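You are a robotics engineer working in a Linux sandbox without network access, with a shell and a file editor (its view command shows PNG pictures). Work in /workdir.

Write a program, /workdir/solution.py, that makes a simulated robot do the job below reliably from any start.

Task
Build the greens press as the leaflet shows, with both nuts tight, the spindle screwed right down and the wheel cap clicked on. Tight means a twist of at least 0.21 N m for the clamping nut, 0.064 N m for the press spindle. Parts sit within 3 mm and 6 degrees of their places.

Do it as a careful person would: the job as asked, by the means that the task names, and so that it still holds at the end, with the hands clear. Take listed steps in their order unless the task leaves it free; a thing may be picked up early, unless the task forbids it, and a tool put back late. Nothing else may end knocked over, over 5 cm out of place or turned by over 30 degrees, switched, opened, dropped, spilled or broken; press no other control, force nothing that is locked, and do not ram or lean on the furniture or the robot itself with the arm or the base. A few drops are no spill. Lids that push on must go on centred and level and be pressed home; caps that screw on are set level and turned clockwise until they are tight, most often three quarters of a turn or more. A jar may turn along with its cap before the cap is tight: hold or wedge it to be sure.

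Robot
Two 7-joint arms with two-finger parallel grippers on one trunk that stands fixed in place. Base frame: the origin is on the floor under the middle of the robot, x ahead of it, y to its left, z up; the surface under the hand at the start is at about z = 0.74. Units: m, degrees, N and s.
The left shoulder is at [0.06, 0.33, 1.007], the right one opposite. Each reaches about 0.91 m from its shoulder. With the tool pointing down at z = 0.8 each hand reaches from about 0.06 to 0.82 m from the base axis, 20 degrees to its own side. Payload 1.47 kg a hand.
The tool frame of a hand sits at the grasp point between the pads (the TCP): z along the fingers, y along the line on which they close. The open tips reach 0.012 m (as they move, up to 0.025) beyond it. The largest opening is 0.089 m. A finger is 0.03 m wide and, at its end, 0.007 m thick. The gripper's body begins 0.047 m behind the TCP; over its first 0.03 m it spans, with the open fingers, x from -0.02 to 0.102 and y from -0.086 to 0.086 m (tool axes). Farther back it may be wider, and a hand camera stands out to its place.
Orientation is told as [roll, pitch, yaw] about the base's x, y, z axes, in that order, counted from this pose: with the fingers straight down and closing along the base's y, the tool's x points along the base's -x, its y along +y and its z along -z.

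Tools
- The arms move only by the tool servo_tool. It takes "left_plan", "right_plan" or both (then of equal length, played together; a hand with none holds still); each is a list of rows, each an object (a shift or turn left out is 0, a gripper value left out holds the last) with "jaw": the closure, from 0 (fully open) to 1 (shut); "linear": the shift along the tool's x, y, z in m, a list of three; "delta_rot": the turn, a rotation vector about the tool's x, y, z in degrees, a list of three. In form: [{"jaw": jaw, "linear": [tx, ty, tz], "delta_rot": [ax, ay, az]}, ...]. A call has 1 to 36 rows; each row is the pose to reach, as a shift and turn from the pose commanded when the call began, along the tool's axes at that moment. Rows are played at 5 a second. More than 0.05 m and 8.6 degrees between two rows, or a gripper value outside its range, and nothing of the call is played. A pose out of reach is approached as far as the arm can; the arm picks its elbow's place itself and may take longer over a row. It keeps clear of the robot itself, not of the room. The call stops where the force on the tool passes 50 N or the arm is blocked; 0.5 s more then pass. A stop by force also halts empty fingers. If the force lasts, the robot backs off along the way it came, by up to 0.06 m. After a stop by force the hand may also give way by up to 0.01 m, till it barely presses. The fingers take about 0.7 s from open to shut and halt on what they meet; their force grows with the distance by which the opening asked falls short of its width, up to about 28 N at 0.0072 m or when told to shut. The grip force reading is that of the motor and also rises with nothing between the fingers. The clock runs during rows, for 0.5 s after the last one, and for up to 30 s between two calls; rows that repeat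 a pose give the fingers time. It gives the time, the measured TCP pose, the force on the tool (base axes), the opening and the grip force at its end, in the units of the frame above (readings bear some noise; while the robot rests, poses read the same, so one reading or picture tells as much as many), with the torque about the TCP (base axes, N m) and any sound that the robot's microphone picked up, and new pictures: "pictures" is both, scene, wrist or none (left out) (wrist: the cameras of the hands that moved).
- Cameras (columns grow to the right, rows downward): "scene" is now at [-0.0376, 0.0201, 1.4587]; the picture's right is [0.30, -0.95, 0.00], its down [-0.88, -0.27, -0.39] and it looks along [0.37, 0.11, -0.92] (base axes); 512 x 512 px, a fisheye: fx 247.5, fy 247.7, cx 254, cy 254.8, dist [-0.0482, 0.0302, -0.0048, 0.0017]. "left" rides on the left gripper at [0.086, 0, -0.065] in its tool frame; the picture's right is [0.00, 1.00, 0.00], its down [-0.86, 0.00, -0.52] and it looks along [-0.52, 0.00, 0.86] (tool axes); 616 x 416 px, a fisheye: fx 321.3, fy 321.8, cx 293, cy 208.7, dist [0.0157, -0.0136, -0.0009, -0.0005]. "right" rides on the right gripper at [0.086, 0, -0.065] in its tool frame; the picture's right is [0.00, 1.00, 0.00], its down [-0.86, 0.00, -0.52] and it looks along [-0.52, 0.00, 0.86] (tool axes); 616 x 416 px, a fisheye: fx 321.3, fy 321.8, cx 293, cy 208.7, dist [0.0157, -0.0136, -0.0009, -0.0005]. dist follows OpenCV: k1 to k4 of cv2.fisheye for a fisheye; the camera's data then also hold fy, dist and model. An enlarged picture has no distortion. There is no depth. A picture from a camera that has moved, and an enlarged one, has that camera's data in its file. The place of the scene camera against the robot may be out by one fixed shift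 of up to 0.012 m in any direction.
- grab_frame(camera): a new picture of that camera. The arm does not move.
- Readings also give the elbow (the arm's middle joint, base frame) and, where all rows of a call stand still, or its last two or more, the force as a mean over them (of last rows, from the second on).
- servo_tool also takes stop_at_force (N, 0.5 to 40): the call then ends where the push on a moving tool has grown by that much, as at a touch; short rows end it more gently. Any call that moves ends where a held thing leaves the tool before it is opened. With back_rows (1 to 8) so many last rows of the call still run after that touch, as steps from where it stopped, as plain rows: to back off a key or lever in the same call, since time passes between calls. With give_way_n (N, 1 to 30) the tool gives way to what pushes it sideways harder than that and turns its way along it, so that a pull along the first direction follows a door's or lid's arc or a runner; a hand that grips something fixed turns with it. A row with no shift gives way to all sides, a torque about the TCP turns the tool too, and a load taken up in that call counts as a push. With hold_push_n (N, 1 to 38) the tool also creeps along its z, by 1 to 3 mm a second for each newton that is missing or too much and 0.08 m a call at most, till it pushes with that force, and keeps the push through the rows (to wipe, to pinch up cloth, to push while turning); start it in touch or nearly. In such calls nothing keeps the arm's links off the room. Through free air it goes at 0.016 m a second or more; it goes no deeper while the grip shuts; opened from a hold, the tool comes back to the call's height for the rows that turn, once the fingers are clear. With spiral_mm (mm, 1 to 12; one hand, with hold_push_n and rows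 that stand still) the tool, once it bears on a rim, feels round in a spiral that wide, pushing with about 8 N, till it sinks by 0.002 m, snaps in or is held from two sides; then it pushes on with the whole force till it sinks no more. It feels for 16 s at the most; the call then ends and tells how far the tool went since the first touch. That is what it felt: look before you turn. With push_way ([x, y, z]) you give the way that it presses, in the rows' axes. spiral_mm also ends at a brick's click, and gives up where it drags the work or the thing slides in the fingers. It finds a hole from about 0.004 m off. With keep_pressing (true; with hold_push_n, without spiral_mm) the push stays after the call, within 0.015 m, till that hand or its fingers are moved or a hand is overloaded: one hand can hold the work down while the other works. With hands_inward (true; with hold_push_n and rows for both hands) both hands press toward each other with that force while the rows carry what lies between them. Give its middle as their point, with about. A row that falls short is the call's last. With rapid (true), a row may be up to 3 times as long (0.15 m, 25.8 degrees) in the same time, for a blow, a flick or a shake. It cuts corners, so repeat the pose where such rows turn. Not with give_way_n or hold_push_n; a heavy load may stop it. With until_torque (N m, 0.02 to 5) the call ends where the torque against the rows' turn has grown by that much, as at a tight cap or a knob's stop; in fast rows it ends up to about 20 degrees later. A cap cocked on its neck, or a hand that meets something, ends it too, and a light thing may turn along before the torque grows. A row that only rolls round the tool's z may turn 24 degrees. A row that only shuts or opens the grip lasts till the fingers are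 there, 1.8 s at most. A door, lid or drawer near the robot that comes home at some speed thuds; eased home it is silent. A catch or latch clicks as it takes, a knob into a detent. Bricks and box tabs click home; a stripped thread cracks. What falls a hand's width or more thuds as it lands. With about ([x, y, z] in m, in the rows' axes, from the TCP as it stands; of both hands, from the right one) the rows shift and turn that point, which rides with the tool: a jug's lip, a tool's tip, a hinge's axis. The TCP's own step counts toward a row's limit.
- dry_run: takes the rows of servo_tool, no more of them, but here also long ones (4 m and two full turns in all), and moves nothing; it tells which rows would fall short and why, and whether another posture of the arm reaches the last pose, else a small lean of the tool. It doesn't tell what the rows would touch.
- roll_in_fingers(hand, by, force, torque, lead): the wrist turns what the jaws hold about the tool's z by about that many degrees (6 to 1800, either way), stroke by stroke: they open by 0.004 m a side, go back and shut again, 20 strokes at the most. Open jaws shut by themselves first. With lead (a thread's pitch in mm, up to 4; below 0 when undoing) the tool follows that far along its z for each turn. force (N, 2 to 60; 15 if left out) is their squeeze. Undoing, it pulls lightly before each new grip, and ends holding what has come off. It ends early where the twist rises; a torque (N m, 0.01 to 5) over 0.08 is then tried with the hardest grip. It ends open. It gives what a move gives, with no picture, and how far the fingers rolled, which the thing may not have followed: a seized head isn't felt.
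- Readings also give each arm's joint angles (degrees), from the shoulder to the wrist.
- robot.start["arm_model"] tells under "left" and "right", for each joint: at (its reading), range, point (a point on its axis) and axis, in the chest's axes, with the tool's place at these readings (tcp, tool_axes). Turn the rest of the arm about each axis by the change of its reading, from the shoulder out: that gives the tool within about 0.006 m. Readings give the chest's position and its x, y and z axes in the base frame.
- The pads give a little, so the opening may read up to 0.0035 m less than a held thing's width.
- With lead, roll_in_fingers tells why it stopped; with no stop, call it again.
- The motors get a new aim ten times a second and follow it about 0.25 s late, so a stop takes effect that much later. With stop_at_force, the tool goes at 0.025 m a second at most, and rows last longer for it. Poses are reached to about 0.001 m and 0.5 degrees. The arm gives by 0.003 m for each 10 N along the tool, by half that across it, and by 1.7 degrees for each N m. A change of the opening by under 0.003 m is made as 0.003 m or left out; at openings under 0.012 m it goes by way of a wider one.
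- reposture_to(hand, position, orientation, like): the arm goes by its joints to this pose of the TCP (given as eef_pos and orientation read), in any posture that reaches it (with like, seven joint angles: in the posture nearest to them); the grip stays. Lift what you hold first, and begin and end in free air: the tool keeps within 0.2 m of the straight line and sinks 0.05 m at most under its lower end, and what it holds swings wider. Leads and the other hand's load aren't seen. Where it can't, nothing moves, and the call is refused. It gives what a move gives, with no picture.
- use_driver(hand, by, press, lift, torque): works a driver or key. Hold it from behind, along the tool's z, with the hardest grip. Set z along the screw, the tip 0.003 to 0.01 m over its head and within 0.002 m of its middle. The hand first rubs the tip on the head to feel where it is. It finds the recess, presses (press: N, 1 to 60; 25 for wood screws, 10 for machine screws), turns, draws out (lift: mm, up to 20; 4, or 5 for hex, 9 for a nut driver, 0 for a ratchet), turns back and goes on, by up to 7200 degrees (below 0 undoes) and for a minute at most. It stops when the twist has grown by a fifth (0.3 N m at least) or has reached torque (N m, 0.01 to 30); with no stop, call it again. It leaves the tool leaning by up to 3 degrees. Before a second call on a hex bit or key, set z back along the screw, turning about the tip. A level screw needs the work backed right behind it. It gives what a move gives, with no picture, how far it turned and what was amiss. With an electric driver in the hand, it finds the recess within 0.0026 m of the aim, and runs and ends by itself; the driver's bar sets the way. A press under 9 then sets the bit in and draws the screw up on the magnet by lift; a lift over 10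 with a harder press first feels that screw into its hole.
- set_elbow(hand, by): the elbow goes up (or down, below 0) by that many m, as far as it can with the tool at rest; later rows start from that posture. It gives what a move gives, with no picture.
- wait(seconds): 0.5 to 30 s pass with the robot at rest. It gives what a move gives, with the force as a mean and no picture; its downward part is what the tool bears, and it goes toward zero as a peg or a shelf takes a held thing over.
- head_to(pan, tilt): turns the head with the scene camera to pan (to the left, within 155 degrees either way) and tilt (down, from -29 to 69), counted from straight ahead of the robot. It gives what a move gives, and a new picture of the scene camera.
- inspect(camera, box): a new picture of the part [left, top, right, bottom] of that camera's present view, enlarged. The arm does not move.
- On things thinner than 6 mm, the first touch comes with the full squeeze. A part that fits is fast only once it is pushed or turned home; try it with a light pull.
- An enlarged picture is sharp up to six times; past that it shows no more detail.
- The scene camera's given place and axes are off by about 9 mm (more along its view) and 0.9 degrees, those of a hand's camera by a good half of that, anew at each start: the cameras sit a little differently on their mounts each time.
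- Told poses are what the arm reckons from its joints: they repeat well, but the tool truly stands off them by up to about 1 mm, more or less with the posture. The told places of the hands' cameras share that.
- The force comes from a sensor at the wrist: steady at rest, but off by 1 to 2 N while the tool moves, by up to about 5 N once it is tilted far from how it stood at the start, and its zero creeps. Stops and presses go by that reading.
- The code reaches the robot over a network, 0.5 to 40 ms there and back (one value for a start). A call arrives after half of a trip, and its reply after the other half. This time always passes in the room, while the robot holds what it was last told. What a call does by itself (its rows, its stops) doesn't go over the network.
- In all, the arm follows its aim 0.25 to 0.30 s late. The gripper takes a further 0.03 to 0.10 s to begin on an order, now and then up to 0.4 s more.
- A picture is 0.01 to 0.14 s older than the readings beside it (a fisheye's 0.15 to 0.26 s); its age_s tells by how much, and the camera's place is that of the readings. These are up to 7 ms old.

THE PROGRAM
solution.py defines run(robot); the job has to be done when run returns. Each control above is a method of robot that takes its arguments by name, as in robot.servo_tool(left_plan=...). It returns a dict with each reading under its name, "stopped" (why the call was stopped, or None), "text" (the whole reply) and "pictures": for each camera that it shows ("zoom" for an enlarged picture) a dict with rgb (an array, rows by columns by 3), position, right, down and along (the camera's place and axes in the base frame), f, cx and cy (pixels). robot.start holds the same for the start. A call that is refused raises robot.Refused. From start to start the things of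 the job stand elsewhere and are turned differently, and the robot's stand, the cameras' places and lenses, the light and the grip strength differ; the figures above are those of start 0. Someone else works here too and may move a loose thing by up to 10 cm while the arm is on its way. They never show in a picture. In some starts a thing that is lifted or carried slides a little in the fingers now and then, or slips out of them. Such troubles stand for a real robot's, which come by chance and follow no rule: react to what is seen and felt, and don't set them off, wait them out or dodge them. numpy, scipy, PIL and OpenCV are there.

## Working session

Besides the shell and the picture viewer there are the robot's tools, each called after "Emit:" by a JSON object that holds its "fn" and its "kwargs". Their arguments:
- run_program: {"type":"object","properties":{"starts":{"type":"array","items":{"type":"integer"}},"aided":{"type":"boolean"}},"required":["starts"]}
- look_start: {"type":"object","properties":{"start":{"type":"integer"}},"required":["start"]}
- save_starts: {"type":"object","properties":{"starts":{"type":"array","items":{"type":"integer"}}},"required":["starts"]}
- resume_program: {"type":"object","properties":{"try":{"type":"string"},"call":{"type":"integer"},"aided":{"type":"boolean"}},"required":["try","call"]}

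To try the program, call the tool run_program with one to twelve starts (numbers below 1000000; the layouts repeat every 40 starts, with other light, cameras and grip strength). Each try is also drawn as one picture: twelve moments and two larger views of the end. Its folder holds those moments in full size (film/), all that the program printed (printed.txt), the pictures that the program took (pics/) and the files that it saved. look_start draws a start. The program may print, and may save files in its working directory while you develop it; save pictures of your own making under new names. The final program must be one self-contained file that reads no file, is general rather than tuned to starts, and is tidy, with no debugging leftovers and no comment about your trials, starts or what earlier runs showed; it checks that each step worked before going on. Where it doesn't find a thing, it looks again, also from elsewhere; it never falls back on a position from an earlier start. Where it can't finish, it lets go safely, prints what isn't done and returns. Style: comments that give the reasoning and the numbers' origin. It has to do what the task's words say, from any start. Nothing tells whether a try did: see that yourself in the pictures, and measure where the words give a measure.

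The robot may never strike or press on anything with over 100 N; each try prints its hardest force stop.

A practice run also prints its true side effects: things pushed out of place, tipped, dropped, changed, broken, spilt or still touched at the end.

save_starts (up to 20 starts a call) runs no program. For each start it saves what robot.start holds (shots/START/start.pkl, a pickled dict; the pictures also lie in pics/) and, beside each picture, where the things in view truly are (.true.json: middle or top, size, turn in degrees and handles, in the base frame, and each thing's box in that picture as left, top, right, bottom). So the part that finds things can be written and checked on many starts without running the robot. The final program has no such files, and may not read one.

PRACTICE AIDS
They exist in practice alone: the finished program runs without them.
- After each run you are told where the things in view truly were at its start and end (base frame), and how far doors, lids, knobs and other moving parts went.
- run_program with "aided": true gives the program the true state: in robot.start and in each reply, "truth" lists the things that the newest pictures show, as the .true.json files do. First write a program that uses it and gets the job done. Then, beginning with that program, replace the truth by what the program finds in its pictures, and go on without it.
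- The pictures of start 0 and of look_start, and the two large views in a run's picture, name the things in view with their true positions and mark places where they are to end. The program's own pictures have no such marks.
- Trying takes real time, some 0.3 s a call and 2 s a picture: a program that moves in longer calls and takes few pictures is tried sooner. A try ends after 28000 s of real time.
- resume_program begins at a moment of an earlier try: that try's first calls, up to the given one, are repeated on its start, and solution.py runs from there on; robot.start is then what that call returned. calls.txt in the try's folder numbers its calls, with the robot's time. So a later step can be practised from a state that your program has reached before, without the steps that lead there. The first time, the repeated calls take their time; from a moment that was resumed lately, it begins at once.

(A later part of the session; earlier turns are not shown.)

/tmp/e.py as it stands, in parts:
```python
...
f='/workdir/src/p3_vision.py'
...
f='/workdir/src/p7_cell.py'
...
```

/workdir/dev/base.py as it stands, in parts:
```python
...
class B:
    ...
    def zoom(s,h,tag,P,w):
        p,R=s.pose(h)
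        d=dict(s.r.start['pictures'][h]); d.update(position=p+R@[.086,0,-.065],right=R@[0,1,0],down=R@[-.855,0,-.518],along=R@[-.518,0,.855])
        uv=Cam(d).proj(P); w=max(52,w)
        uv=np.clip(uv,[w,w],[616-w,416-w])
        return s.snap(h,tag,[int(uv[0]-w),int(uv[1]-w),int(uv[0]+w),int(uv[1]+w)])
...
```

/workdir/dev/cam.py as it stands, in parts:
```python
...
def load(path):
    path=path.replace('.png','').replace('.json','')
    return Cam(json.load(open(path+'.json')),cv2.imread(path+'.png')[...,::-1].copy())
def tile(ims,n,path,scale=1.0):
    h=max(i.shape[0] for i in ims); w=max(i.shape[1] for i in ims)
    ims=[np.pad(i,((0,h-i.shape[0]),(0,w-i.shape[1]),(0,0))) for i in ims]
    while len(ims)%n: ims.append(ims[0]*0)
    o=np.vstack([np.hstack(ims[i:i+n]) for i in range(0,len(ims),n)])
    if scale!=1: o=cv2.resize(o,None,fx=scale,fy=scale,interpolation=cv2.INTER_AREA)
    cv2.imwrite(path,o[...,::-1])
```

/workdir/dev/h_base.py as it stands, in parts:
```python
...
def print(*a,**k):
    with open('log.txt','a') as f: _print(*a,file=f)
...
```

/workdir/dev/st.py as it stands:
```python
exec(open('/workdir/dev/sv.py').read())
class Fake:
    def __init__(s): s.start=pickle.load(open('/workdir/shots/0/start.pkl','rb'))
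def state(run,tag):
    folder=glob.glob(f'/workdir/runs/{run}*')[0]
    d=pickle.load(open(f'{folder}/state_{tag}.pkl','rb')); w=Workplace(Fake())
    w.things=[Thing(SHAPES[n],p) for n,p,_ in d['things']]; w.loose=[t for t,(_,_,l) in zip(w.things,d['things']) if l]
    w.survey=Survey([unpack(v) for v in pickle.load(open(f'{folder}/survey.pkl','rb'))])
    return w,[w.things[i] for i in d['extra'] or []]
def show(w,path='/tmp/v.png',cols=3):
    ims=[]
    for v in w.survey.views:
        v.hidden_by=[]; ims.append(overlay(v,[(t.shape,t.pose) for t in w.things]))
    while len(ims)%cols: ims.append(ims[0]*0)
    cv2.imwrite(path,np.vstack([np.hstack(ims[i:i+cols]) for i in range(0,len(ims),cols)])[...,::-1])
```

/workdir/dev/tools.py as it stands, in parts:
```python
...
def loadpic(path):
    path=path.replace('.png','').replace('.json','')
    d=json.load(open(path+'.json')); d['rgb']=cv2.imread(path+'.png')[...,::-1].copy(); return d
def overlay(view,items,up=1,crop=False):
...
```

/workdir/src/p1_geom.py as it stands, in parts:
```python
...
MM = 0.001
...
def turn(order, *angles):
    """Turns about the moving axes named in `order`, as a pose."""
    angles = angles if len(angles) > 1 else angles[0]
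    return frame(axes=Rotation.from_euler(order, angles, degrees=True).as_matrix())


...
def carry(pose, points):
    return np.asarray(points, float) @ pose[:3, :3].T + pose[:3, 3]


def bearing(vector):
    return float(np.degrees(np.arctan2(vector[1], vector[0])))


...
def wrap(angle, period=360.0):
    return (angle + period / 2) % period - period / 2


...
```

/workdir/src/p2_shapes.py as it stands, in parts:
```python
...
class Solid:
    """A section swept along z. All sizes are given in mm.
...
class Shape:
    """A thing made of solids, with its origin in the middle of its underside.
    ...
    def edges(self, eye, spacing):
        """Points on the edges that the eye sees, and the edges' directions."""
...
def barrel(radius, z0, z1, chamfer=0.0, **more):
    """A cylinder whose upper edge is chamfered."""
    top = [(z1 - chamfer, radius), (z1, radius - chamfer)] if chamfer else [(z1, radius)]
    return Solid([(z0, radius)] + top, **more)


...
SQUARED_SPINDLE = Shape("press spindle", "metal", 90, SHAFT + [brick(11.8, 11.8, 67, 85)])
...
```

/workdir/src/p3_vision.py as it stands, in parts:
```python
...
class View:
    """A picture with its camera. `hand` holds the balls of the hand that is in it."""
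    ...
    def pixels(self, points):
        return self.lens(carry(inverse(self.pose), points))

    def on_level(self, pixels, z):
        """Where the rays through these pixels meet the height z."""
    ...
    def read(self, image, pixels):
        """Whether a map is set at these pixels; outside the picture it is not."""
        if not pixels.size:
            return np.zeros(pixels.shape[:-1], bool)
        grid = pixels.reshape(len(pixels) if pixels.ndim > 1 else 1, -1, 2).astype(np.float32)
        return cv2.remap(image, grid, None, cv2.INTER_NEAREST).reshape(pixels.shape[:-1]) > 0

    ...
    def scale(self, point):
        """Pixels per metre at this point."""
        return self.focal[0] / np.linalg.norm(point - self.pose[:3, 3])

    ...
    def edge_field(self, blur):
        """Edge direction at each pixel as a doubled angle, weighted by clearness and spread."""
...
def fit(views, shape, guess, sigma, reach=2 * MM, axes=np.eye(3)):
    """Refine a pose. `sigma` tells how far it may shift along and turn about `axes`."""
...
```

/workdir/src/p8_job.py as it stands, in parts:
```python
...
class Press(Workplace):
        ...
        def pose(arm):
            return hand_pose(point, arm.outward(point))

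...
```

View /workdir/runs/036_start121/film.png

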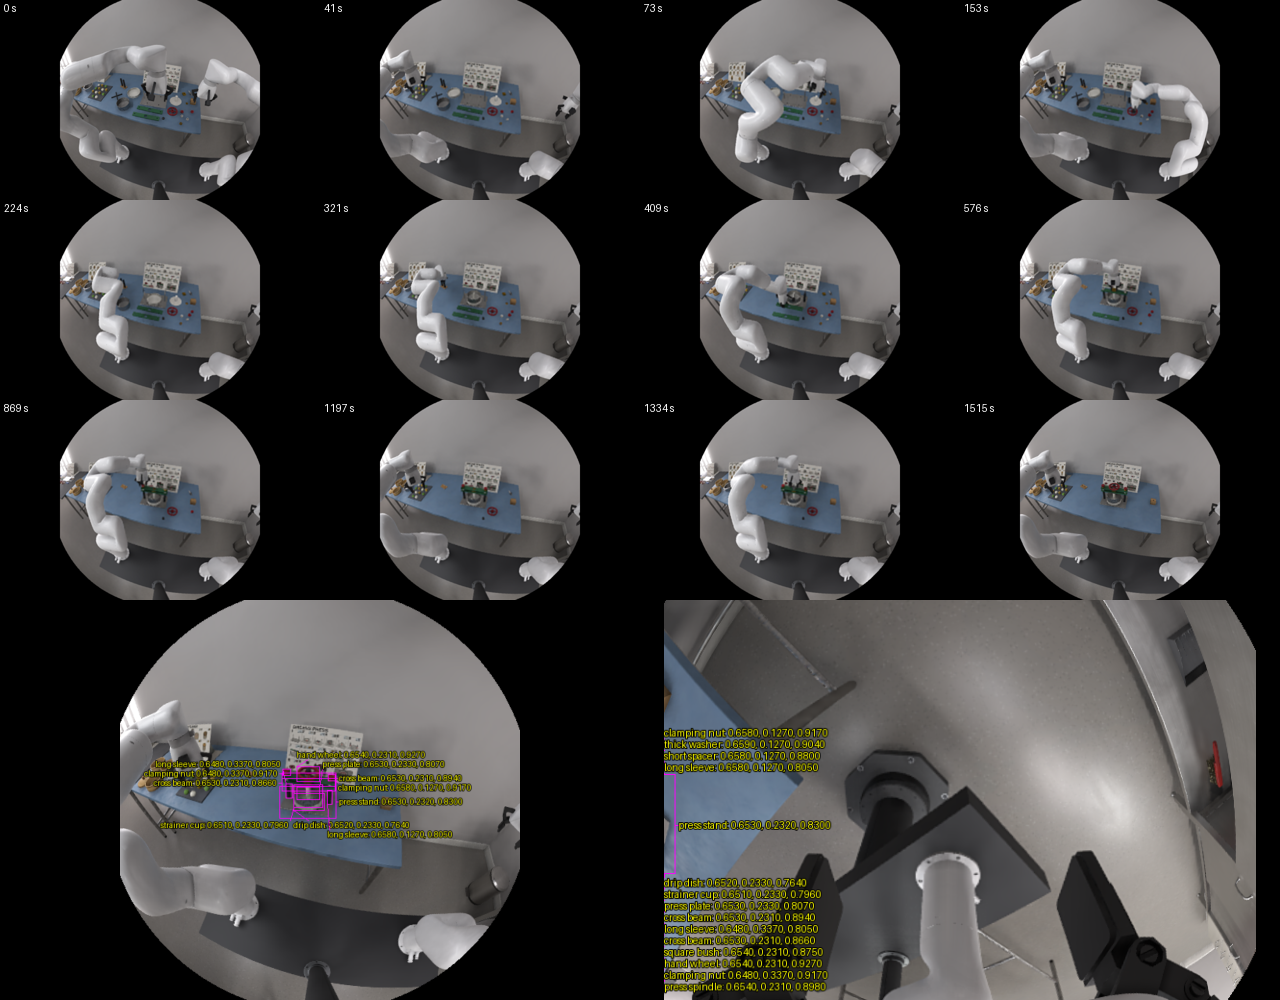

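```bash
cd /workdir; for s in 121 126 143; do echo "#### $s"; grep -E "square z|top |off |SLID|TROUBLE|stand \[" runs/036_start$s/log.txt | cut -c1-120 | sed 's/|0.0 0.0 /|/; s/|-0.0 -0.0 /|/' | tr '\n' ';' | sed 's/  */ /g'; echo; done; sed -n '/=== step 15/,/=== step 16/p' runs/036_start121/log.txt | cut -c1-250 | grep -v set_e
```

```text
#### 121
 o1 locate_stand stand [0.1 -2.1 0.0|0.0] 0.91; o2 locate_stand stand [-0.2 -1.9 0.0|0.0] 0.69; stand [0.6524 0.2325] 92.85; SLID [0.0 0.0 0.0|0.0] 0.70 w3.6; off [-0.9 0.6 0.0|-165.0]; SLID [0.0 -0.0 1.2|-0.4 -0.4 0.0] 0.62 w12.0; off [-1.0 -0.1 0.0|179.6]; SLID [-0.3 0.5 -2.6|1.0 0.6 0.0] 0.55 w3.6; off [-1.7 0.5 0.0|-180.0]; off [0.2 0.6 0.0|0.0 -0.0 -75.0]; SLID [0.0 -0.5 0.6|-0.1 -0.2 -0.0] 0.74 w21.6; o26 aim_at stand [0.2 -0.6 0.0|0.0] 0.78; off [0.2 -0.7 -0.0|0.0 -0.0 -150.0]; o31 aim_at stand [-0.2 0.1 0.0|0.0] 0.84; off [-0.3 0.0 -0.0|-165.0]; o33 locate_stand stand [-0.1 -0.1 0.0|0.0] 0.90; o34 locate_stand stand [0.2 0.3 0.0|0.0] 0.87; stand [0.6525 0.2326] 92.93; off [0.2 -0.2 0.0|-0.0 0.0 -0.3]; o43 aim_at stand [0.3 -0.4 0.0|0.0] 0.83; off [0.8 0.1 -0.0|-45.0]; o48 aim_at stand [0.1 -0.1 0.0|0.0] 0.79; off [0.8 0.2 -0.0|-60.0]; off [-2.0 -1.2 -0.0|-91.3]; top square bush 0.8 (seat 122.0); o59 locate_stand stand [0.2 -0.1 0.0|0.0] 0.85; o60 locate_stand stand [0.1 -0.1 0.0|0.0] 0.82; stand [0.6526 0.2325] 92.90; SLID [0.1 0.0 -3.2|0.3 0.0 -0.0] 0.93 w40.0; off [0.2 -0.4 0.0|-0.0 0.0 -0.1]; o70 aim_at stand [0.0 0.0 0.0|0.0] 0.00; off [0.3 -0.3 0.0|-60.0]; o75 aim_at stand [0.2 0.0 0.0|0.0] 0.78; off [-0.0 -0.5 -0.0|0.0 -0.0 -60.0];TROUBLE the clamping nut isn't where it was; o82 aim_at stand [0.0 -0.3 0.0|0.0] 0.76; off [-0.2 0.0 -0.0|-0.8]; top clamping nut 0.9 (seat 168.0); o88 aim_at stand [0.2 0.3 0.0|0.0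] 0.96; off [0.1 -0.0 -0.0|-56.1]; top clamping nut 1.0 (seat 168.0); top clamping nut 1.1 (seat 168.0); SLID [0.1 0.4 0.9|0.4 -0.1 -0.0] 0.75 w32.0; off [0.3 -0.3 0.0|15.0]; top press spindle -0.9 (seat 112.6); o104 square z111.1 yaw 107.7 0.76; off [0.5 0.2 0.0|-90.3]; off [0.3 -0.1 -0.0|0.0 -0.0 -90.0]; top wheel cap 1.1 (seat 196.1);
#### 126
 o1 locate_stand stand [-0.9 -0.7 0.0|0.0] 0.90; o2 locate_stand stand [-1.9 -0.7 0.0|0.0] 0.74; stand [0.6815 0.1538] 88.71; SLID [-0.1 0.2 -3.3|1.2 0.3 -0.0] 0.51 w4.0; SLID [-0.1 0.3 -2.8|1.4 0.3 0.0] 0.52 w4.0; SLID [-0.1 0.3 -0.8|1.2 0.3 -0.0] 0.73 w4.3; off [-0.1 -1.5 0.0|165.0]; SLID [0.0 -0.0 -0.7|-0.7 -0.6 -0.0] 0.52 w12.1; off [-1.0 -1.4 0.0|-179.9]; SLID [0.0 -0.1 -1.0|0.1 -0.0 0.0] 0.73 w4.3; off [0.0 0.4 0.0|0.0 -0.0 180.0]; off [0.3 -0.3 0.0|-75.0]; o39 aim_at stand [0.3 -0.2 0.0|0.0] 0.79; off [1.1 -0.8 -0.0|0.0 -0.0 -135.0]; o44 aim_at stand [0.3 0.1 0.0|0.0] 0.84; off [0.9 -0.2 -0.0|0.0 -0.0 -150.0]; o46 locate_stand stand [-0.1 -0.1 0.0|0.0] 0.86; o47 locate_stand stand [0.1 -0.2 0.0|0.0] 0.74; stand [0.6815 0.1536] 88.74; off [0.7 0.4 0.0|-0.0]; o60 aim_at stand [-0.0 0.1 0.0|0.0] 0.82; off [0.3 -0.1 -0.0|-15.0]; o65 aim_at stand [0.3 0.2 0.0|0.0] 0.83; off [0.8 -0.3 -0.0|-0.0 0.0 -60.0]; off [-2.5 -0.8 -0.0|-0.0 0.0 0.7]; top square bush 0.6 (seat 122.0); o76 locate_stand stand [0.0 0.5 0.0|0.0] 0.89; o77 locate_stand stand [-0.1 0.3 0.0|0.0] 0.82; stand [0.6815 0.154 ] 88.71; SLID [0.3 0.0 0.8|0.2 -0.0 0.0] 0.92 w40.0; off [-0.0 0.0 0.0|-0.1]; o87 aim_at stand [0.2 -0.7 0.0|0.0] 0.85; off [-0.1 -0.5 -0.0|-45.0]; o92 aim_at stand [0.3 -0.5 0.0|0.0] 0.86; off [-0.4 -0.4 -0.0|-60.0]; o97 aim_at stand [0.9 -0.4 0.0|0.0] 1.00; off [0.0 -0.5 -0.0|0.0 -0.0 -59.5]; top clamping nut -0.4 (seat 169.4); SLID [-0.2 -0.1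 1.8|0.3 0.4 -0.0] 0.73 w30.8; o104 aim_at stand [0.7 -0.4 0.0|0.0] 1.00; off [0.1 -0.6 -0.0|-0.8]; top clamping nut 0.8 (seat 168.1); top clamping nut 0.7 (seat 168.0); SLID [-0.2 0.1 1.4|0.1 0.3 0.0] 0.58 w31.7; off [-0.1 -1.6 0.0|-45.0]; top press spindle -0.9 (seat 112.5); o120 square z111.6 yaw 111.0 0.76; off [0.2 0.3 0.0|-90.3]; off [-0.2 -0.2 -0.0|0.0 -0.0 -90.0]; top wheel cap 0.2 (seat 196.6);
#### 143
 o1 locate_stand stand [-1.9 -0.7 0.0|0.0] 0.90; o2 locate_stand stand [-0.8 -0.2 0.0|0.0] 0.73; stand [0.6587 0.0855] 97.09; off [1.2 -0.5 0.0|-180.0]; off [1.0 0.9 0.0|179.8]; SLID [0.1 -0.2 -0.2|-0.3 -0.0 -0.0] 0.62 w4.3; off [0.9 0.0 0.0|-0.0 0.0 -165.0]; off [-0.1 -0.5 0.0|0.0 -0.0 -60.0]; o23 aim_at stand [1.0 -1.4 0.0|0.0] 0.83; off [1.1 -0.9 -0.0|-0.0 0.0 -150.0]; o28 aim_at stand [0.6 -1.3 0.0|0.0] 0.81; off [0.9 -0.8 -0.0|-0.0 0.0 -150.0]; o30 locate_stand stand [-0.1 -0.1 0.0|0.0] 0.93; o31 locate_stand stand [0.3 0.2 0.0|0.0] 0.90; stand [0.6588 0.0855] 97.22; SLID [-0.0 0.1 0.2|-0.0] 0.93 w40.0; off [0.2 -0.5 0.0|-0.0 0.0 -0.2]; o41 aim_at stand [0.8 -0.8 0.0|0.0] 0.78; off [0.9 -0.5 -0.0|-60.0]; o46 aim_at stand [0.7 -0.5 0.0|0.0] 0.73; off [-0.0 -0.9 -0.0|-60.0]; SLID [0.1 0.0 -0.4|0.1 -0.8 -0.0] 0.83 w36.0; off [-3.6 -0.7 -0.0|-0.9]; top square bush 1.5 (seat 122.0);TROUBLE the bush stands 2 mm proud; off [-3.6 -0.7 -0.0|-0.9]; top square bush 1.3 (seat 122.0); o58 locate_stand stand [-0.0 -0.2 0.0|0.0] 0.94; o59 locate_stand stand [-0.1 -0.1 0.0|0.0] 0.87; stand [0.6588 0.0853] 97.21; off [-0.9 0.6 0.0|-0.0 0.0 -0.3]; o68 aim_at stand [0.3 -0.9 0.0|0.0] 0.82; off [0.6 -0.6 -0.0|-0.0 0.0 -60.0]; o73 aim_at stand [-0.5 -0.8 0.0|0.0] 0.92; off [-1.1 -0.7 -0.0|0.0 -0.0 -60.0]; o82 aim_at stand [-0.2 -0.6 0.0|0.0] 0.89; off [-0.7 -0.3 -0.0|-0.0 0.0 -0.3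]; top clamping nut 0.5 (seat 169.1); o88 aim_at stand [1.7 -0.4 0.0|0.0] 0.95; off [-0.3 -0.9 -0.0|0.0 -0.0 -55.5]; top clamping nut 1.1 (seat 168.0); top clamping nut 1.6 (seat 168.0);TROUBLE no hand can take the press spindle to its place; off [-0.0 -0.4 -0.0|0.0 -0.0 -45.0]; top press spindle -0.5 (seat 112.8); o104 square z112.1 yaw 117.4 0.83; off [-0.2 -0.5 0.0|179.8]; off [-0.3 0.0 -0.0|-90.0]; top wheel cap 0.7 (seat 197.1);
=== step 15 press spindle t1498 call 513
 move press spindle right [ 0.905 -0.127  0.747] [18. 30. -0.] [-105.  -50.   -0.] roomy stage [ 0.48 -0.07] 2.3s call 513
  o92 sight spindle [-1.5 2.5 0.0|0.0 0.0 1.5] 0.79
  o93 take spindle [0.1 0.3 0.0|0.0 -0.0 -0.0] 0.79
  o94 feel_load spindle [0.5 2.6 0.0|0.0 0.0 -0.0] 0.60
    SLID [0.1 0.4 0.9|0.4 -0.1 -0.0] 0.75 w32.0
   #528 servo r {'stop_at_force': 5} z81.5 F [-0.4, -1.3, 0.9] w 0.032 stopped in row 8 (right hand): FORCE;  
  o96 let_go spindle [0.5 2.9 0.0|-0.0 0.0 -0.0] 0.88
 move press spindle left [ 0.481 -0.067  0.74 ] [-45.   0.  -0.] [-12.   0.  -0.] roomy last 0.1s call 533
  o97 sight spindle [-1.7 -2.2 0.0|-0.0 0.0 -0.0] 0.84
  o98 take spindle [-0.5 -0.2 0.0|-0.0 0.0 -0.0] 0.94
  o99 feel_load spindle [0.2 0.5 0.0|-0.0 0.0 -0.1] 0.81
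  o100 aim_at bush [0.3 -0.8 0.0|0.0 0.0 0.0] 0.76
   #548 servo l {'stop_at_force': 5} z199.7 F [0.8, -0.1, -2.7] w 0.032 stopped in row 21 (left hand): FORCE;  
  o101 let_go spindle [0.8 0.9 0.0|0.0 -0.0 -0.0] 0.86
  off [0.3 -0.3 0.0|0.0 0.0 15.0]
  o102 screw_down spindle [0.1 -0.2 0.0|0.0 -0.0 -0.0] 0.89
   #559 roll_ l {'by': 1800, 'force': 15, 'torque': 0.1, 'lead': 1.5} z195.3 F [0.5, -0.3, -0.5] w 0.0481 fingers rolled: 1070.0 | strokes: 7 
   #562 roll_ l {'by': 1800, 'force': 15, 'torque': 0.1, 'lead': 1.5} z190.6 F [0.4, 0.4, -0.5] w 0.0476 fingers rolled: 1070.0 | strokes: 7 
   #565 roll_ l {'by': 1800, 'force': 15, 'torque': 0.1, 'lead': 1.5} z190.7 F [0.7, 0.3, -0.4] w 0.0476 fingers rolled: 1.0 | strokes: 2 | stopped: the twist at the wrist rose to the torque asked for 
   #569 servo l {'stop_at_force': 5} z229.5 F [0.8, 0.0, 0.2] w 0.0 stopped in row 14 (left hand): FORCE;  
  top press spindle -0.9 (seat 112.6)
  o104 square z111.1 yaw 107.7 0.76
STATE 15 call 576
=== step 16 hand wheel t1801 call 576
```

```bash
cd /workdir; python3 - <<'E'
import cv2,numpy as np
ims=[cv2.resize(cv2.imread(f),(520,520)) for f in ['runs/036_start121/o103.jpg','runs/036_start121/o104.jpg','runs/036_start121/o108.jpg','runs/036_start126/o119.jpg','runs/036_start126/o120.jpg','runs/036_start126/o124.jpg']]
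cv2.imwrite('/tmp/v.png',np.vstack([np.hstack(ims[:3]),np.hstack(ims[3:])]))
E
```

```text
(no output)
```

View /tmp/v.png

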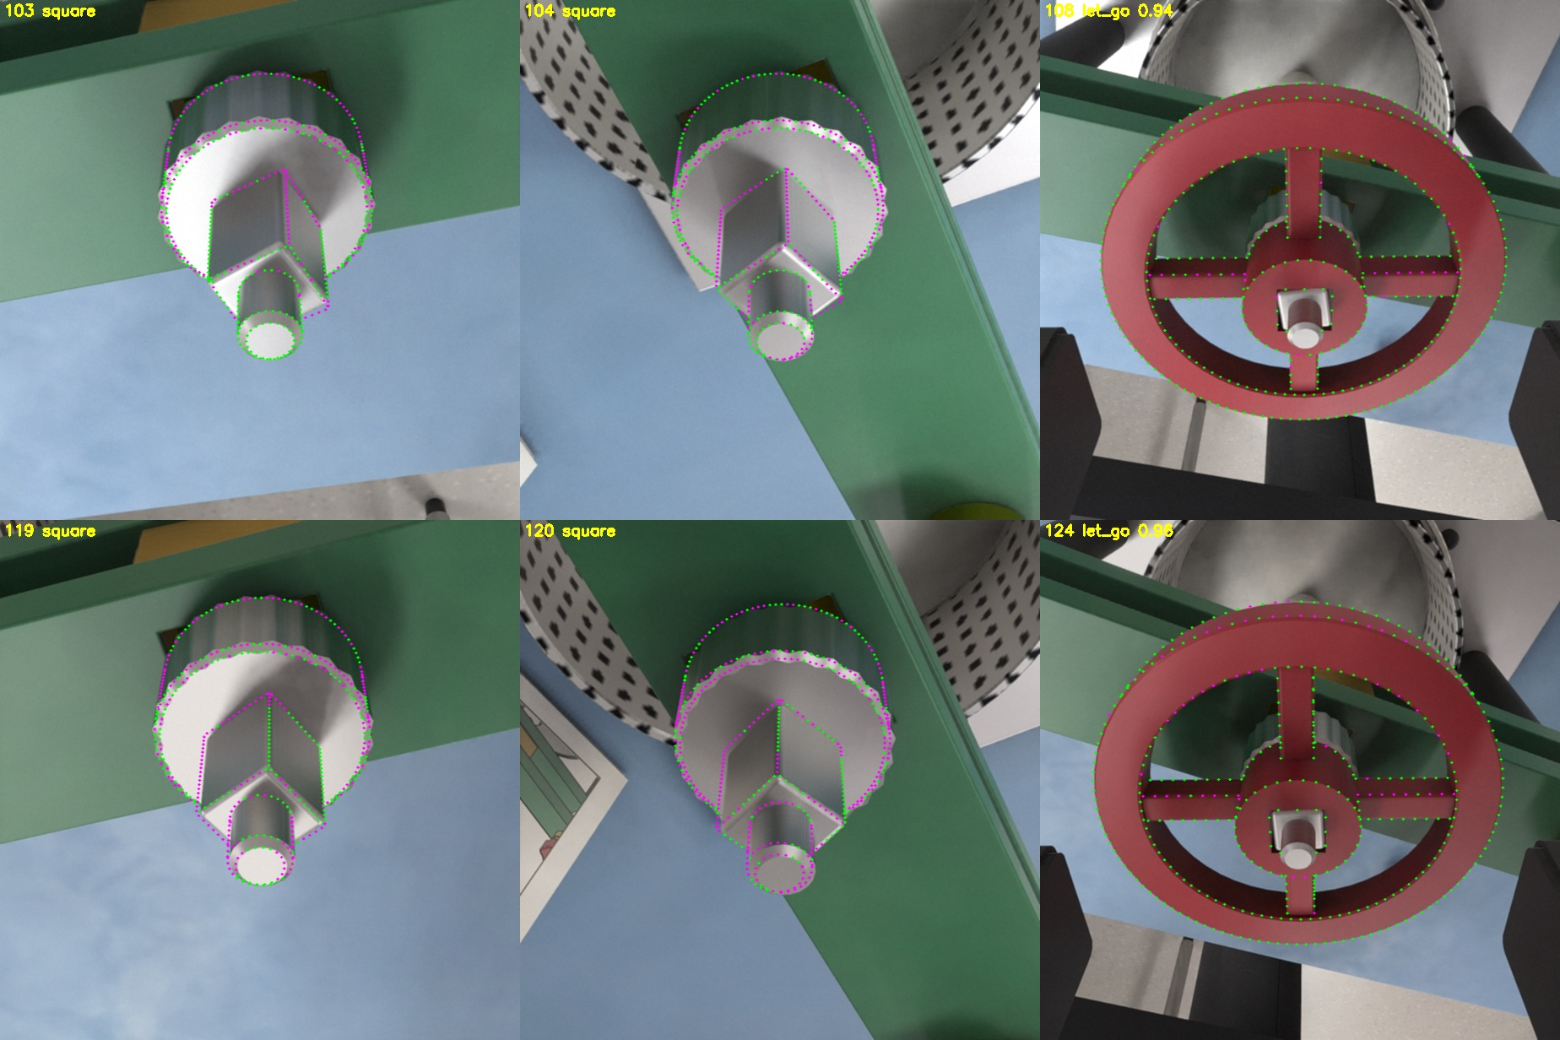

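```bash
cd /workdir; ls runs/036_start121/pics | tail -22 | tr '\n' ' '; cat > /tmp/a.py <<'E'
exec(open('/workdir/dev/st.py').read())
def sq(s,c): return Shape('q','metal',90,[Solid([(67,0),(85-c,0),(85,-c)] if c else [(67,0),(85,0)],box=(s/2,s/2)),barrel(4,85,94,1,drawn=False)])
out=[]
for run,true in (('036_start121',24),('036_start126',24),('036_start143',28)):
    d=pickle.load(open(f'runs/{run}/state_15.pkl','rb')); pose=d['things'][d['extra'][-1]][1]
    fs=sorted(glob.glob(f'runs/{run}/pics/*zoom.png'))[-11:-9]
    V=[View(loadpic(f),d['fix'][1]) for f in fs]; print(run,true,bearing(pose[:3,0])%90)
    for s,c in ((11.8,0),(12,0),(12,.5),(12,.7)):
        Q=sq(s,c); r=[]
        for v in V:
            p,_=fit([v],SQUARED_SPINDLE,pose,[.002,.002,.002,0,0,0],1*MM)
            res=[fit([v],Q,p@turn('Z',a),[.0005,.0005,.0005,0,0,30],.8*MM) for a in (-6,0,6)]
            r.append(' '.join('%.1f/%.2f'%(bearing(q[:3,0])%90,u) for q,u in res))
            if c==.5: out.append(overlay(v,[(Q,res[1][0])],2,True))
        print('  ',s,c,' | '.join(r))
tile(out,3,'/tmp/v.png')
E
python3 /tmp/a.py
```

```text
606_zoom.json 606_zoom.png 625_zoom.json 625_zoom.png 628_zoom.json 628_zoom.png 631_zoom.json 631_zoom.png 636_zoom.json 636_zoom.png 640_zoom.json 640_zoom.png 647_zoom.json 647_zoom.png 650_zoom.json 650_zoom.png 655_zoom.json 655_zoom.png 660_zoom.json 660_zoom.png 670_zoom.json 670_zoom.png 036_start121 24 17.68833657898645
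   11.8 0 16.0/0.31 16.0/0.31 22.9/0.28 | 16.9/0.73 20.8/0.86 20.9/0.84
   12 0 12.4/0.25 18.9/0.27 24.2/0.28 | 14.8/0.67 14.8/0.67 20.0/0.64
   12 0.5 12.2/0.21 19.0/0.24 24.1/0.26 | 15.2/0.71 20.3/0.75 20.3/0.76
   12 0.7 12.4/0.21 18.8/0.23 24.2/0.25 | 15.2/0.67 20.3/0.79 20.3/0.79
036_start126 24 20.998362031395033
   11.8 0 18.9/0.30 21.4/0.25 25.2/0.23 | 18.4/0.67 20.7/0.67 20.7/0.67
   12 0 18.3/0.28 20.7/0.23 24.6/0.22 | 17.8/0.62 20.2/0.63 23.2/0.50
   12 0.5 18.4/0.23 20.7/0.22 24.8/0.19 | 17.8/0.66 21.1/0.73 23.8/0.75
   12 0.7 18.3/0.23 20.8/0.20 24.6/0.19 | 17.8/0.68 20.5/0.76 21.7/0.78
036_start143 28 27.446221718776215
   11.8 0 22.2/0.38 26.7/0.34 35.1/0.41 | 21.0/0.53 30.4/0.79 35.6/0.73
   12 0 21.3/0.38 26.1/0.36 31.5/0.35 | 17.9/0.50 30.2/0.76 36.1/0.71
   12 0.5 20.8/0.39 26.2/0.34 31.2/0.34 | 22.4/0.60 29.9/0.76 34.7/0.75
   12 0.7 20.9/0.37 26.1/0.35 31.7/0.30 | 25.3/0.74 29.2/0.73 33.7/0.68
```

```bash
cd /workdir; cat > /tmp/a.py <<'E'
exec(open('/workdir/dev/st.py').read())
def edge_turn(views,shape,pose,blur=.4):
    turns=[]
    for view in views:
        points,ways=view.edges(shape,pose)
        keep=np.abs(ways[:,:2]).max(1)>0.9999
        points=carry(pose,points[keep]); pixels=view.pixels(points)
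        field=cv2.remap(view.edge_field(blur*MM*view.scale(pose[:3,3]+(0,0,.08))),pixels[None].astype(np.float32),None,cv2.INTER_LINEAR)[0]
        normal=np.arctan2(field[:,1],field[:,0])/2
        along=view.on_level(pixels+np.c_[-np.sin(normal),np.cos(normal)],points[:,2:])-points
        t=wrap(np.degrees(np.arctan2(along[:,1],along[:,0]))-bearing(pose[:3,0]),90)
        s=np.linalg.norm(field,axis=1)
        turns+=list(t[(s>.15)&(abs(t)<15)])
    return np.median(turns),len(turns),np.subtract(*np.percentile(turns,[75,25]))
for run,true in (('036_start121',24),('036_start126',24),('036_start143',28)):
    d=pickle.load(open(f'runs/{run}/state_15.pkl','rb')); pose=d['things'][d['extra'][-1]][1]
    fs=sorted(glob.glob(f'runs/{run}/pics/*zoom.png'))[-10:-8]
    V=[View(loadpic(f),d['fix'][1]) for f in fs]; print(run,true,bearing(pose[:3,0])%90)
    for blur in (.2,.3,.5):
      for W in ([V[0]],[V[1]],V):
        p=pose; r=[]
        for i in range(2):
            t,n,iq=edge_turn(W,SQUARED_SPINDLE,p,blur); p=p@turn('Z',t); r.append('%.1f(%d,%.1f)'%(bearing(p[:3,0])%90,n,iq))
        print(*r,end=' | ')
      print()
E
python3 /tmp/a.py
```

```text
036_start121 24 17.68833657898645
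24.9(38,3.9) 23.8(41,3.5) | 23.0(40,7.0) 23.6(40,5.6) | 24.3(78,5.7) 24.2(76,4.4) | 
24.5(36,2.5) 23.8(40,2.6) | 23.6(42,5.8) 23.1(38,4.6) | 24.2(78,4.1) 23.6(75,2.9) | 
24.4(34,1.9) 23.8(40,1.1) | 22.9(36,10.6) 23.1(32,4.1) | 24.0(70,2.8) 23.7(71,2.1) | 
036_start126 24 20.998362031395033
25.8(37,4.6) 25.6(37,5.8) | 22.3(27,7.2) 21.9(26,4.9) | 24.1(64,6.4) 23.8(66,5.9) | 
24.6(38,4.1) 25.2(38,3.3) | 22.3(28,6.1) 21.5(27,5.7) | 24.0(66,5.4) 24.1(64,5.6) | 
24.4(38,3.2) 24.3(39,2.8) | 23.0(26,4.0) 22.6(24,3.6) | 23.7(64,3.6) 23.5(61,3.3) | 
036_start143 28 27.446221718776215
32.2(30,4.9) 33.1(37,9.9) | 31.4(32,5.5) 30.7(29,4.1) | 31.7(62,5.6) 31.5(66,5.2) | 
32.3(33,3.2) 33.5(39,7.6) | 31.0(31,4.0) 30.2(28,2.7) | 31.8(64,3.7) 31.5(67,4.6) | 
32.5(36,3.1) 33.2(40,8.2) | 31.6(26,2.7) 31.0(22,2.5) | 32.0(62,3.1) 32.0(62,3.7) | 
```

```bash
cd /workdir; for s in 143 126; do sed -n '/=== step 9/,/=== step 10/p' runs/036_start$s/log.txt | cut -c1-250 | grep -v set_e | head -32; done;  sed -n '/=== step 15/,/=== step 16/p' runs/036_start143/log.txt | cut -c1-200 | grep -v set_e | grep -v found | head; grep "found.*spindle\|cal " runs/036_start*/log.txt | cut -c6-200
```

```text
=== step 9 square bush t519 call 275
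 move square bush right [ 0.878 -0.137  0.74 ] [29. 40. -0.] [ 0. 40. -0.] roomy stage [0.52   0.0225] 0.3s call 275
  o48 sight bush [0.8 -0.5 0.0|0.0 0.0 1.0] 0.84
  o49 take bush [0.1 0.7 0.0|-0.0 -0.0 -0.1] 0.80
  o50 feel_load bush [-0.1 -0.1 0.0|-0.0 -0.0 -0.1] 0.67
  o51 let_go bush [-0.4 -0.3 0.0|0.0 -0.0 -0.1] 0.88
 move square bush left [0.52  0.023 0.74 ] [-90.  -0.  -0.] [ 7.  0. -0.] roomy last 0.0s call 296
  o52 sight bush [-1.3 -1.1 0.0|0.0 -0.0 -0.2] 0.89
  o53 take bush [0.3 0.4 0.0|-0.0 0.0 0.2] 0.95
  o54 feel_load bush [0.2 -0.8 0.0|0.0 0.0 -0.1] 0.96
    SLID [0.1 0.0 -0.4|0.1 -0.8 -0.0] 0.83 w36.0
  o56 aim_at beam [-0.4 -1.4 0.0|0.0 0.0 0.0] 0.91
   #312 servo l {'stop_at_force': 5} z167.1 F [0.0, -0.5, -1.4] w 0.036 stopped in row 11 (left hand): FORCE;  
   #314 servo l {'stop_at_force': 10} z165.1 F [0.4, -0.4, -2.6] w 0.036 stopped in row 5 (left hand): FORCE;  
   #316 servo l {'stop_at_force': 10} z164.9 F [-0.7, -0.3, -0.9] w 0.036 stopped in row 4 (left hand): FORCE;  
   #317 servo l {'hold_push_n': 8, 'spiral_mm': 4} z164.0 F [0.9, -0.7, -1.8] w 0.036 the left tool went since the first touch: [-0.0033, 0.0005, -0.0006] | stopped in row 5 (left hand): it sank and bears again, or is held from two sides; the command
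   #320 servo l {'hold_push_n': 8, 'spiral_mm': 4} z160.7 F [1.5, -10.9, 5.8] w 0.036 the left tool went since the first touch: [-0.0007, 0.0019, -0.0031] 
  o57 let_go bush [-1.7 -1.2 0.0|0.0 -0.0 -0.9] 0.89
  off [-3.6 -0.7 -0.0|-0.0 -0.0 -0.9]
   #328 servo l {'stop_at_force': 5} z176.2 F [-0.1, -0.5, 0.9] w 0.0 stopped in row 10 (left hand): FORCE;  
   #329 servo l {'hold_push_n': 38} z173.1 F [-10.3, 2.0, 33.0] w 0.0  
   #330 servo l {'hold_push_n': 38} z173.1 F [-12.8, 3.1, 38.3] w 0.0  
   #332 servo l {'stop_at_force': 5} z173.3 F [-0.4, -1.1, 0.6] w 0.0 stopped in row 5 (left hand): FORCE;  
  top square bush 1.5 (seat 122.0)
TROUBLE the bush stands 2 mm proud
Mishap: the bush stands 2 mm proud.
=== step 9 square bush t688 call 337
  off [-3.6 -0.7 -0.0|-0.0 -0.0 -0.9]
   #340 servo l {'stop_at_force': 5} z173.5 F [-0.2, -0.6, 0.4] w 0.0 stopped in row 10 (left hand): FORCE;  
   #341 servo l {'hold_push_n': 38} z173.3 F [-16.8, 5.3, 35.7] w 0.0  
   #342 servo l {'hold_push_n': 38} z173.3 F [-18.0, 5.8, 38.4] w 0.0  
   #344 servo l {'stop_at_force': 5} z173.1 F [-0.7, -0.4, 2.0] w 0.0 stopped in row 4 (left hand): FORCE;  
=== step 9 square bush t615 call 355
 move square bush right [ 0.807 -0.296  0.74 ] [19. 30. -0.] [ 0. 30. -0.] roomy stage [ 0.4525 -0.0975] 0.4s call 355
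  o67 sight bush [-2.0 -0.5 0.0|0.0 0.0 1.3] 0.90
  o68 take bush [-0.0 0.2 0.0|0.0 -0.0 -0.1] 0.87
  o69 feel_load bush [-0.0 0.2 0.0|0.0 0.0 0.3] 0.77
  o70 let_go bush [0.1 -0.0 0.0|0.0 0.0 0.3] 0.90
 move square bush left [ 0.453 -0.097  0.74 ] [-90.  -0.  -0.] [-1.  0. -0.] roomy last 0.0s call 378
  o71 sight bush [-0.6 -0.3 0.0|-0.0 -0.0 -0.1] 0.93
  o72 take bush [-0.9 0.1 0.0|0.0 0.0 0.1] 0.89
  o73 feel_load bush [-0.7 0.3 0.0|-0.0 -0.0 0.2] 0.89
  o74 aim_at beam [0.8 0.0 0.0|0.0 0.0 0.0] 0.80
   #395 servo l {'stop_at_force': 5} z166.2 F [1.3, -0.7, -0.7] w 0.036 stopped in row 12 (left hand): FORCE;  
   #397 servo l {'stop_at_force': 10} z165.4 F [0.8, -0.4, -1.9] w 0.036 stopped in row 5 (left hand): FORCE;  
   #398 servo l {'hold_push_n': 8, 'spiral_mm': 4} z164.9 F [0.2, -1.1, 0.3] w 0.036 the left tool went since the first touch: [-0.0011, 0.0016, -0.0006] | stopped in row 5 (left hand): it sank and bears again, or is held from two sides; the commande
   #400 servo l {'stop_at_force': 10} z164.5 F [0.7, -0.7, -0.3] w 0.036 stopped in row 4 (left hand): FORCE;  
   #401 servo l {'hold_push_n': 8, 'spiral_mm': 4} z162.6 F [4.3, 1.5, 5.6] w 0.036 the left tool went since the first touch: [-0.0017, -0.0017, -0.0018] 
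   #404 servo l {'hold_push_n': 8, 'spiral_mm': 4} z162.0 F [1.8, -0.3, -1.6] w 0.036 the left tool went since the first touch: [0.0005, -0.0003, -0.0003] | stopped in row 5 (left hand): it sank and bears again, or is held from two sides; the command
   #407 servo l {'hold_push_n': 8, 'spiral_mm': 4} z160.8 F [-0.1, 0.4, 5.5] w 0.036 the left tool went since the first touch: [-0.0006, -0.0001, -0.0015] 
   #410 servo l {'hold_push_n': 8, 'spiral_mm': 4} z160.4 F [1.2, -0.5, -1.5] w 0.036 the left tool went since the first touch: [-0.0017, 0.0004, -0.0004] | stopped in row 5 (left hand): it sank and bears again, or is held from two sides; the command
  o75 let_go bush [-2.6 0.6 0.0|-0.0 0.0 0.7] 0.96
  off [-2.5 -0.8 -0.0|-0.0 0.0 0.7]
   #418 servo l {'stop_at_force': 5} z175.3 F [0.1, -0.1, 0.1] w 0.0 stopped in row 10 (left hand): FORCE;  
   #419 servo l {'hold_push_n': 38} z172.6 F [-11.7, 4.1, 31.4] w 0.0  
   #420 servo l {'hold_push_n': 38} z172.4 F [-14.2, 4.6, 37.9] w 0.0  
   #422 servo l {'stop_at_force': 5} z172.4 F [0.4, -0.3, 1.5] w 0.0 stopped in row 4 (left hand): FORCE;  
  top square bush 0.6 (seat 122.0)
STATE 9 call 423
=== step 10 cross beam t890 call 423
=== step 15 press spindle t1535 call 522
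TROUBLE no hand can take the press spindle to its place
Mishap: no hand can take the press spindle to its place.
=== step 15 press spindle t1548 call 526
  o92 look_for spindle [2.4 0.1 0.0|0.0 0.0 -0.0] 0.31
 move press spindle right [ 0.754 -0.348  0.74 ] [-0. 10. -0.] [45. 10. -0.] roomy stage [0.49 0.06] 0.6s call 551
  o93 sight spindle [-0.8 -0.4 0.0|0.0 0.0 -0.0] 0.88
  o94 take spindle [-0.4 0.5 0.0|0.0 -0.0 -0.0] 0.93
  o95 feel_load spindle [0.2 -0.1 0.0|-0.0 0.0 0.1] 0.90
  o96 let_go spindle [-0.2 0.5 0.0|0.0 0.0 -0.0] 0.83
036_start121/log.txt:  cal hand wheel [-0.0028  0.0028 -0.0018 -0.0574  0.4207  0.4849] [-2.0 -1.7 0.0|0.0 0.0 0.1] True
036_start121/log.txt:  cal hand wheel [-0.0008 -0.0018  0.0037  0.0526  0.3624  0.5132] [-0.5 -3.4 0.0|0.0 0.0 -0.2] True
036_start121/log.txt:  found spindle block (array([ 0.726, -0.168,  0.74 ]), 0, 1) 0.94 0.17
036_start121/log.txt:  found press spindle (array([ 0.905, -0.127,  0.747]), 80, -163) 0.75 0.34 0.30
036_start121/log.txt:  cal hand wheel [-0.0002  0.001   0.0008  0.267   0.1224  0.0125] [-0.1 -1.4 0.0|0.0 0.0 0.2] True
036_start121/log.txt:  cal hand wheel [ 0.0005  0.0001  0.      0.04   -0.0184  0.026 ] [0.3 -0.4 0.0|0.0 0.0 -0.2] True
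036_start121/log.txt:  found press spindle (array([ 0.905, -0.127,  0.747]), 80, -162) 0.74 0.28 0.26
036_start122/log.txt:  cal hand wheel [ 0.0012  0.0035  0.0047 -0.1523 -0.2266 -0.1214] [-6.6 -2.1 0.0|0.0 0.0 -0.1] True
036_start122/log.txt:  cal hand wheel [ 0.0006 -0.0013 -0.0041  0.0172 -0.0467  0.149 ] [-1.2 -3.1 0.0|0.0 0.0 -0.2] True
036_start122/log.txt:  found spindle block (array([ 0.677, -0.27 ,  0.74 ]), 0, -1) 0.83
036_start122/log.txt:  found press spindle (array([ 0.808, -0.244,  0.747]), 80, -71) 0.67 0.45 0.36
036_start122/log.txt:  cal hand wheel [-0.     -0.0005  0.0001 -0.081  -0.0117  0.1056] [-2.1 -1.1 0.0|0.0 0.0 -0.1] True
036_start122/log.txt:  cal hand wheel [ 0.0001 -0.0017 -0.0001 -0.2491 -0.0501 -0.0465] [0.5 0.3 0.0|0.0 0.0 -0.1] True
036_start122/log.txt:  found press spindle (array([ 0.808, -0.244,  0.747]), 80, -71) 0.65 0.39 0.38
036_start122/log.txt:  found press spindle (array([ 0.807, -0.243,  0.747]), 80, -70) 0.63 0.38 0.37
036_start122/log.txt:  found press spindle (array([ 0.808, -0.243,  0.747]), 80, -71) 0.69 0.37 0.33
036_start122/log.txt:  found press spindle (array([ 0.808, -0.244,  0.747]), 80, -71) 0.61 0.36 0.36
036_start122/log.txt:  found press spindle (array([ 0.808, -0.243,  0.747]), 80, -71) 0.68 0.43 0.38
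036_start126/log.txt:  cal hand wheel [-0.0033  0.0005 -0.0072 -0.0975 -0.7511 -0.2592] [-0.9 9.6 0.0|0.0 0.0 0.3] True
036_start126/log.txt:  cal cross beam [0.002  0.001  0.0012 0.0097 0.046  0.4425] [-1.0 -0.9 0.0|0.0 0.0 -0.6] True
036_start126/log.txt:  found spindle block (array([ 0.714, -0.204,  0.74 ]), 0, 71) 0.60
036_start126/log.txt:  found press spindle (array([ 0.714, -0.203,  0.74 ]), 0, 0) 0.68 0.30 0.29
036_start126/log.txt:  cal cross beam [ 0.0009  0.0006  0.0004  0.0967 -0.2338  0.1901] [-0.5 0.3 0.0|0.0 0.0 -0.5] True
036_start126/log.txt:  cal hand wheel [-0.     -0.0011  0.0002 -0.2112 -0.0748 -0.014 ] [-1.9 -0.1 0.0|0.0 0.0 0.3] True
036_start143/log.txt:  cal hand wheel [-0.0059 -0.0035 -0.0007  0.0756 -0.4651  0.0855] [3.6 9.0 0.0|0.0 0.0 0.2] True
036_start143/log.txt:  cal cross beam [-0.0036 -0.0005  0.0003 -0.0203  0.0112  0.0684] [-1.6 1.6 0.0|0.0 0.0 -0.2] True
036_start143/log.txt:  found spindle block (array([ 0.754, -0.347,  0.74 ]), 0, -20) 0.50
036_start143/log.txt:  found press spindle (array([0.749, 0.838, 0.747]), 80, 99) 0.36 0.35 0.28
036_start143/log.txt:  cal cross beam [-0.0004 -0.0008 -0.0004 -0.0941  0.097  -0.0298] [-0.5 -2.3 0.0|0.0 0.0 -0.2] True
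036_start143/log.txt:  cal hand wheel [ 0.      0.0011  0.0004  0.2096 -0.0036 -0.0145] [-0.2 -0.8 0.0|0.0 0.0 0.5] True
036_start143/log.txt:  found press spindle (array([ 0.754, -0.348,  0.74 ]), 0, 0) 0.53 0.37 0.34
```

```bash
cd /workdir; sed -n '/=== step 0/,/=== step 4/p' runs/036_start122/log.txt | cut -c1-200 | grep -v set_e; echo; sed -n '/=== step 0/,/=== step 3/p' runs/036_start126/log.txt | cut -c1-200 | grep -v set_e
```

```text
=== step 0 drip dish t216 call 81
  o1 locate_stand stand [-0.9 -0.8 0.0|0.0 0.0 0.0] 0.93
  o2 locate_stand stand [-1.4 -0.7 0.0|0.0 0.0 0.0] 0.69
  stand [0.6242 0.1457] 88.90
 move drip dish left [0.662 0.408 0.74 ] [ 0.  0. -0.] [-61.   0.  -0.] roomy last 0.2s call 89
  o3 sight dish [-0.7 -0.6 0.0|0.0 0.0 0.0] 0.78
  o4 take dish [-1.0 0.1 0.0|0.0 0.0 0.0] 0.74
  o5 feel_load dish [1.8 -0.2 0.0|0.0 -0.0 -0.0] 0.72
    SLID [0.1 -0.2 -3.5|-1.4 -0.8 0.0] 0.63 w4.4
  o7 let_go dish [-0.9 0.5 0.0|0.0 0.0 -0.0] 0.67
  off [-0.1 1.2 0.0|0.0 -0.0 -150.0]
STATE 0 call 108
=== step 1 cross trivet t252 call 108
 move cross trivet left [0.553 0.617 0.74 ] [-4.  0. -0.] [-46.   0.  -0.] roomy last 0.0s call 108
  o8 sight trivet [-1.4 -0.3 0.0|0.0 0.0 -0.1] 0.85
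  o9 take trivet [0.3 -0.0 0.0|-0.0 0.0 -0.1] 0.77
  o10 feel_load trivet [-0.3 -0.1 0.0|0.0 -0.0 0.1] 0.73
  o11 let_go trivet [0.1 0.7 0.0|-0.0 0.0 -0.1] 0.72
  off [0.6 0.8 0.0|0.0 -0.0 -90.1]
STATE 1 call 128
=== step 2 strainer cup t278 call 128
 move strainer cup left [0.429 0.391 0.74 ] [15.  0. -0.] [-61.   0.  -0.] roomy last 0.2s call 128
  o12 sight cup [-1.9 0.1 0.0|0.0 0.0 0.0] 0.71
  o13 take cup [2.0 0.4 0.0|0.0 0.0 -0.0] 0.72
  o14 feel_load cup [0.5 -0.2 0.0|0.0 -0.0 0.1] 0.87
  o15 let_go cup [-0.0 -0.7 0.0|0.0 0.0 -0.0] 0.82
  off [0.1 -0.1 0.0|0.0 0.0 -165.0]
STATE 2 call 147
=== step 3 press plate t304 call 147
 move press plate left [ 0.675 -0.07   0.74 ] [-30.  20.  -0.] [-16.  20.  -0.] roomy last 0.1s call 147
  o16 sight plate [-1.9 -0.9 0.0|0.0 0.0 -0.0] 0.92
  o17 take plate [-0.4 -0.3 0.0|0.0 0.0 -0.0] 0.93
  o18 feel_load plate [0.2 -0.1 0.0|0.0 0.0 -0.0] 0.92
  o19 let_go plate [0.0 0.2 0.0|0.0 0.0 0.0] 0.89
  off [-0.1 -0.9 0.0|-0.0 -0.0 -75.0]
STATE 3 call 166
=== step 4 long sleeve t328 call 166

=== step 0 drip dish t218 call 79
  o1 locate_stand stand [-0.9 -0.7 0.0|0.0 0.0 0.0] 0.90
  o2 locate_stand stand [-1.9 -0.7 0.0|0.0 0.0 0.0] 0.74
  stand [0.6815 0.1538] 88.71
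 move drip dish left [0.682 0.381 0.74 ] [30.  0. -0.] [-76.   0.  -0.] roomy last 0.2s call 87
  o3 sight dish [-0.6 0.4 0.0|0.0 0.0 0.0] 0.73
  o4 take dish [-1.8 0.1 0.0|0.0 0.0 0.0] 0.68
  o5 feel_load dish [-1.1 -4.1 0.0|0.0 0.0 0.0] 0.67
    SLID [-0.1 0.2 -3.3|1.2 0.3 -0.0] 0.51 w4.0
  o7 let_go dish [-1.0 -1.9 0.0|-0.0 0.0 -0.0] 0.80
 move drip dish left [0.681 0.152 0.75 ] [-76.  -0.  -0.] [-76.   0.  -0.] roomy last 0.2s call 107
  o8 sight dish [-0.1 -0.1 0.0|-0.0 0.0 -0.0] 0.81
  o9 take dish [0.6 1.5 0.0|-0.0 0.0 -0.0] 0.58
  o10 feel_load dish [-1.3 -3.6 0.0|0.0 -0.0 -0.0] 0.64
    SLID [-0.1 0.3 -2.8|1.4 0.3 0.0] 0.52 w4.0
  o12 let_go dish [-1.1 -2.0 0.0|-0.0 0.0 -0.0] 0.83
 move drip dish left [0.68  0.152 0.75 ] [-76.  -0.  -0.] [-76.   0.  -0.] roomy last 0.2s call 127
  o13 sight dish [-0.1 0.1 0.0|-0.0 0.0 -0.0] 0.82
  o14 take dish [0.9 0.3 0.0|-0.0 0.0 -0.0] 0.54
  o15 feel_load dish [0.5 0.1 0.0|-0.0 0.0 0.0] 0.64
  o16 let_go dish [-0.8 -1.7 0.0|-0.0 0.0 -0.0] 0.83
 move drip dish left [0.681 0.152 0.75 ] [-76.  -0.  -0.] [-76.   0.  -0.] roomy last 0.2s call 147
  o17 sight dish [0.1 0.1 0.0|-0.0 0.0 -0.0] 0.82
  o18 take dish [0.2 0.9 0.0|-0.0 -0.0 -0.0] 0.54
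  o19 feel_load dish [-0.4 -1.7 0.0|-0.0 -0.0 -0.0] 0.65
    SLID [-0.1 0.3 -0.8|1.2 0.3 -0.0] 0.73 w4.3
  o21 let_go dish [-0.8 -1.1 0.0|-0.0 0.0 -0.0] 0.81
  off [-0.1 -1.5 0.0|0.0 0.0 165.0]
STATE 0 call 167
=== step 1 cross trivet t346 call 167
 move cross trivet left [0.624 0.605 0.74 ] [48.  0. -0.] [-46.   0.  -0.] roomy last 0.0s call 167
  o22 sight trivet [-0.6 -0.6 0.0|0.0 0.0 -0.2] 0.86
  o23 take trivet [-0.6 -0.4 0.0|0.0 0.0 -0.0] 0.73
  o24 feel_load trivet [-0.6 -1.0 0.0|0.0 0.0 0.0] 0.73
    SLID [0.0 -0.0 -0.7|-0.7 -0.6 -0.0] 0.52 w12.1
  o26 let_go trivet [-1.4 -1.2 0.0|0.0 0.0 0.1] 0.69
  off [-1.0 -1.4 0.0|-0.0 -0.0 -179.9]
STATE 1 call 186
=== step 2 strainer cup t372 call 186
 move strainer cup left [0.484 0.389 0.74 ] [-0.  0. -0.] [-91.   0.  -0.] roomy last 0.2s call 186
  o27 sight cup [-1.2 -0.3 0.0|0.0 0.0 -0.0] 0.70
  o28 take cup [-0.5 -0.3 0.0|-0.0 -0.0 -0.0] 0.69
  o29 feel_load cup [-1.1 -1.9 0.0|-0.0 -0.0 0.0] 0.79
    SLID [0.0 -0.1 -1.0|0.1 -0.0 0.0] 0.73 w4.3
  o31 let_go cup [-0.3 -0.6 0.0|-0.0 -0.0 -0.0] 0.71
  off [0.0 0.4 0.0|0.0 -0.0 180.0]
STATE 2 call 205
=== step 3 press plate t399 call 205
```

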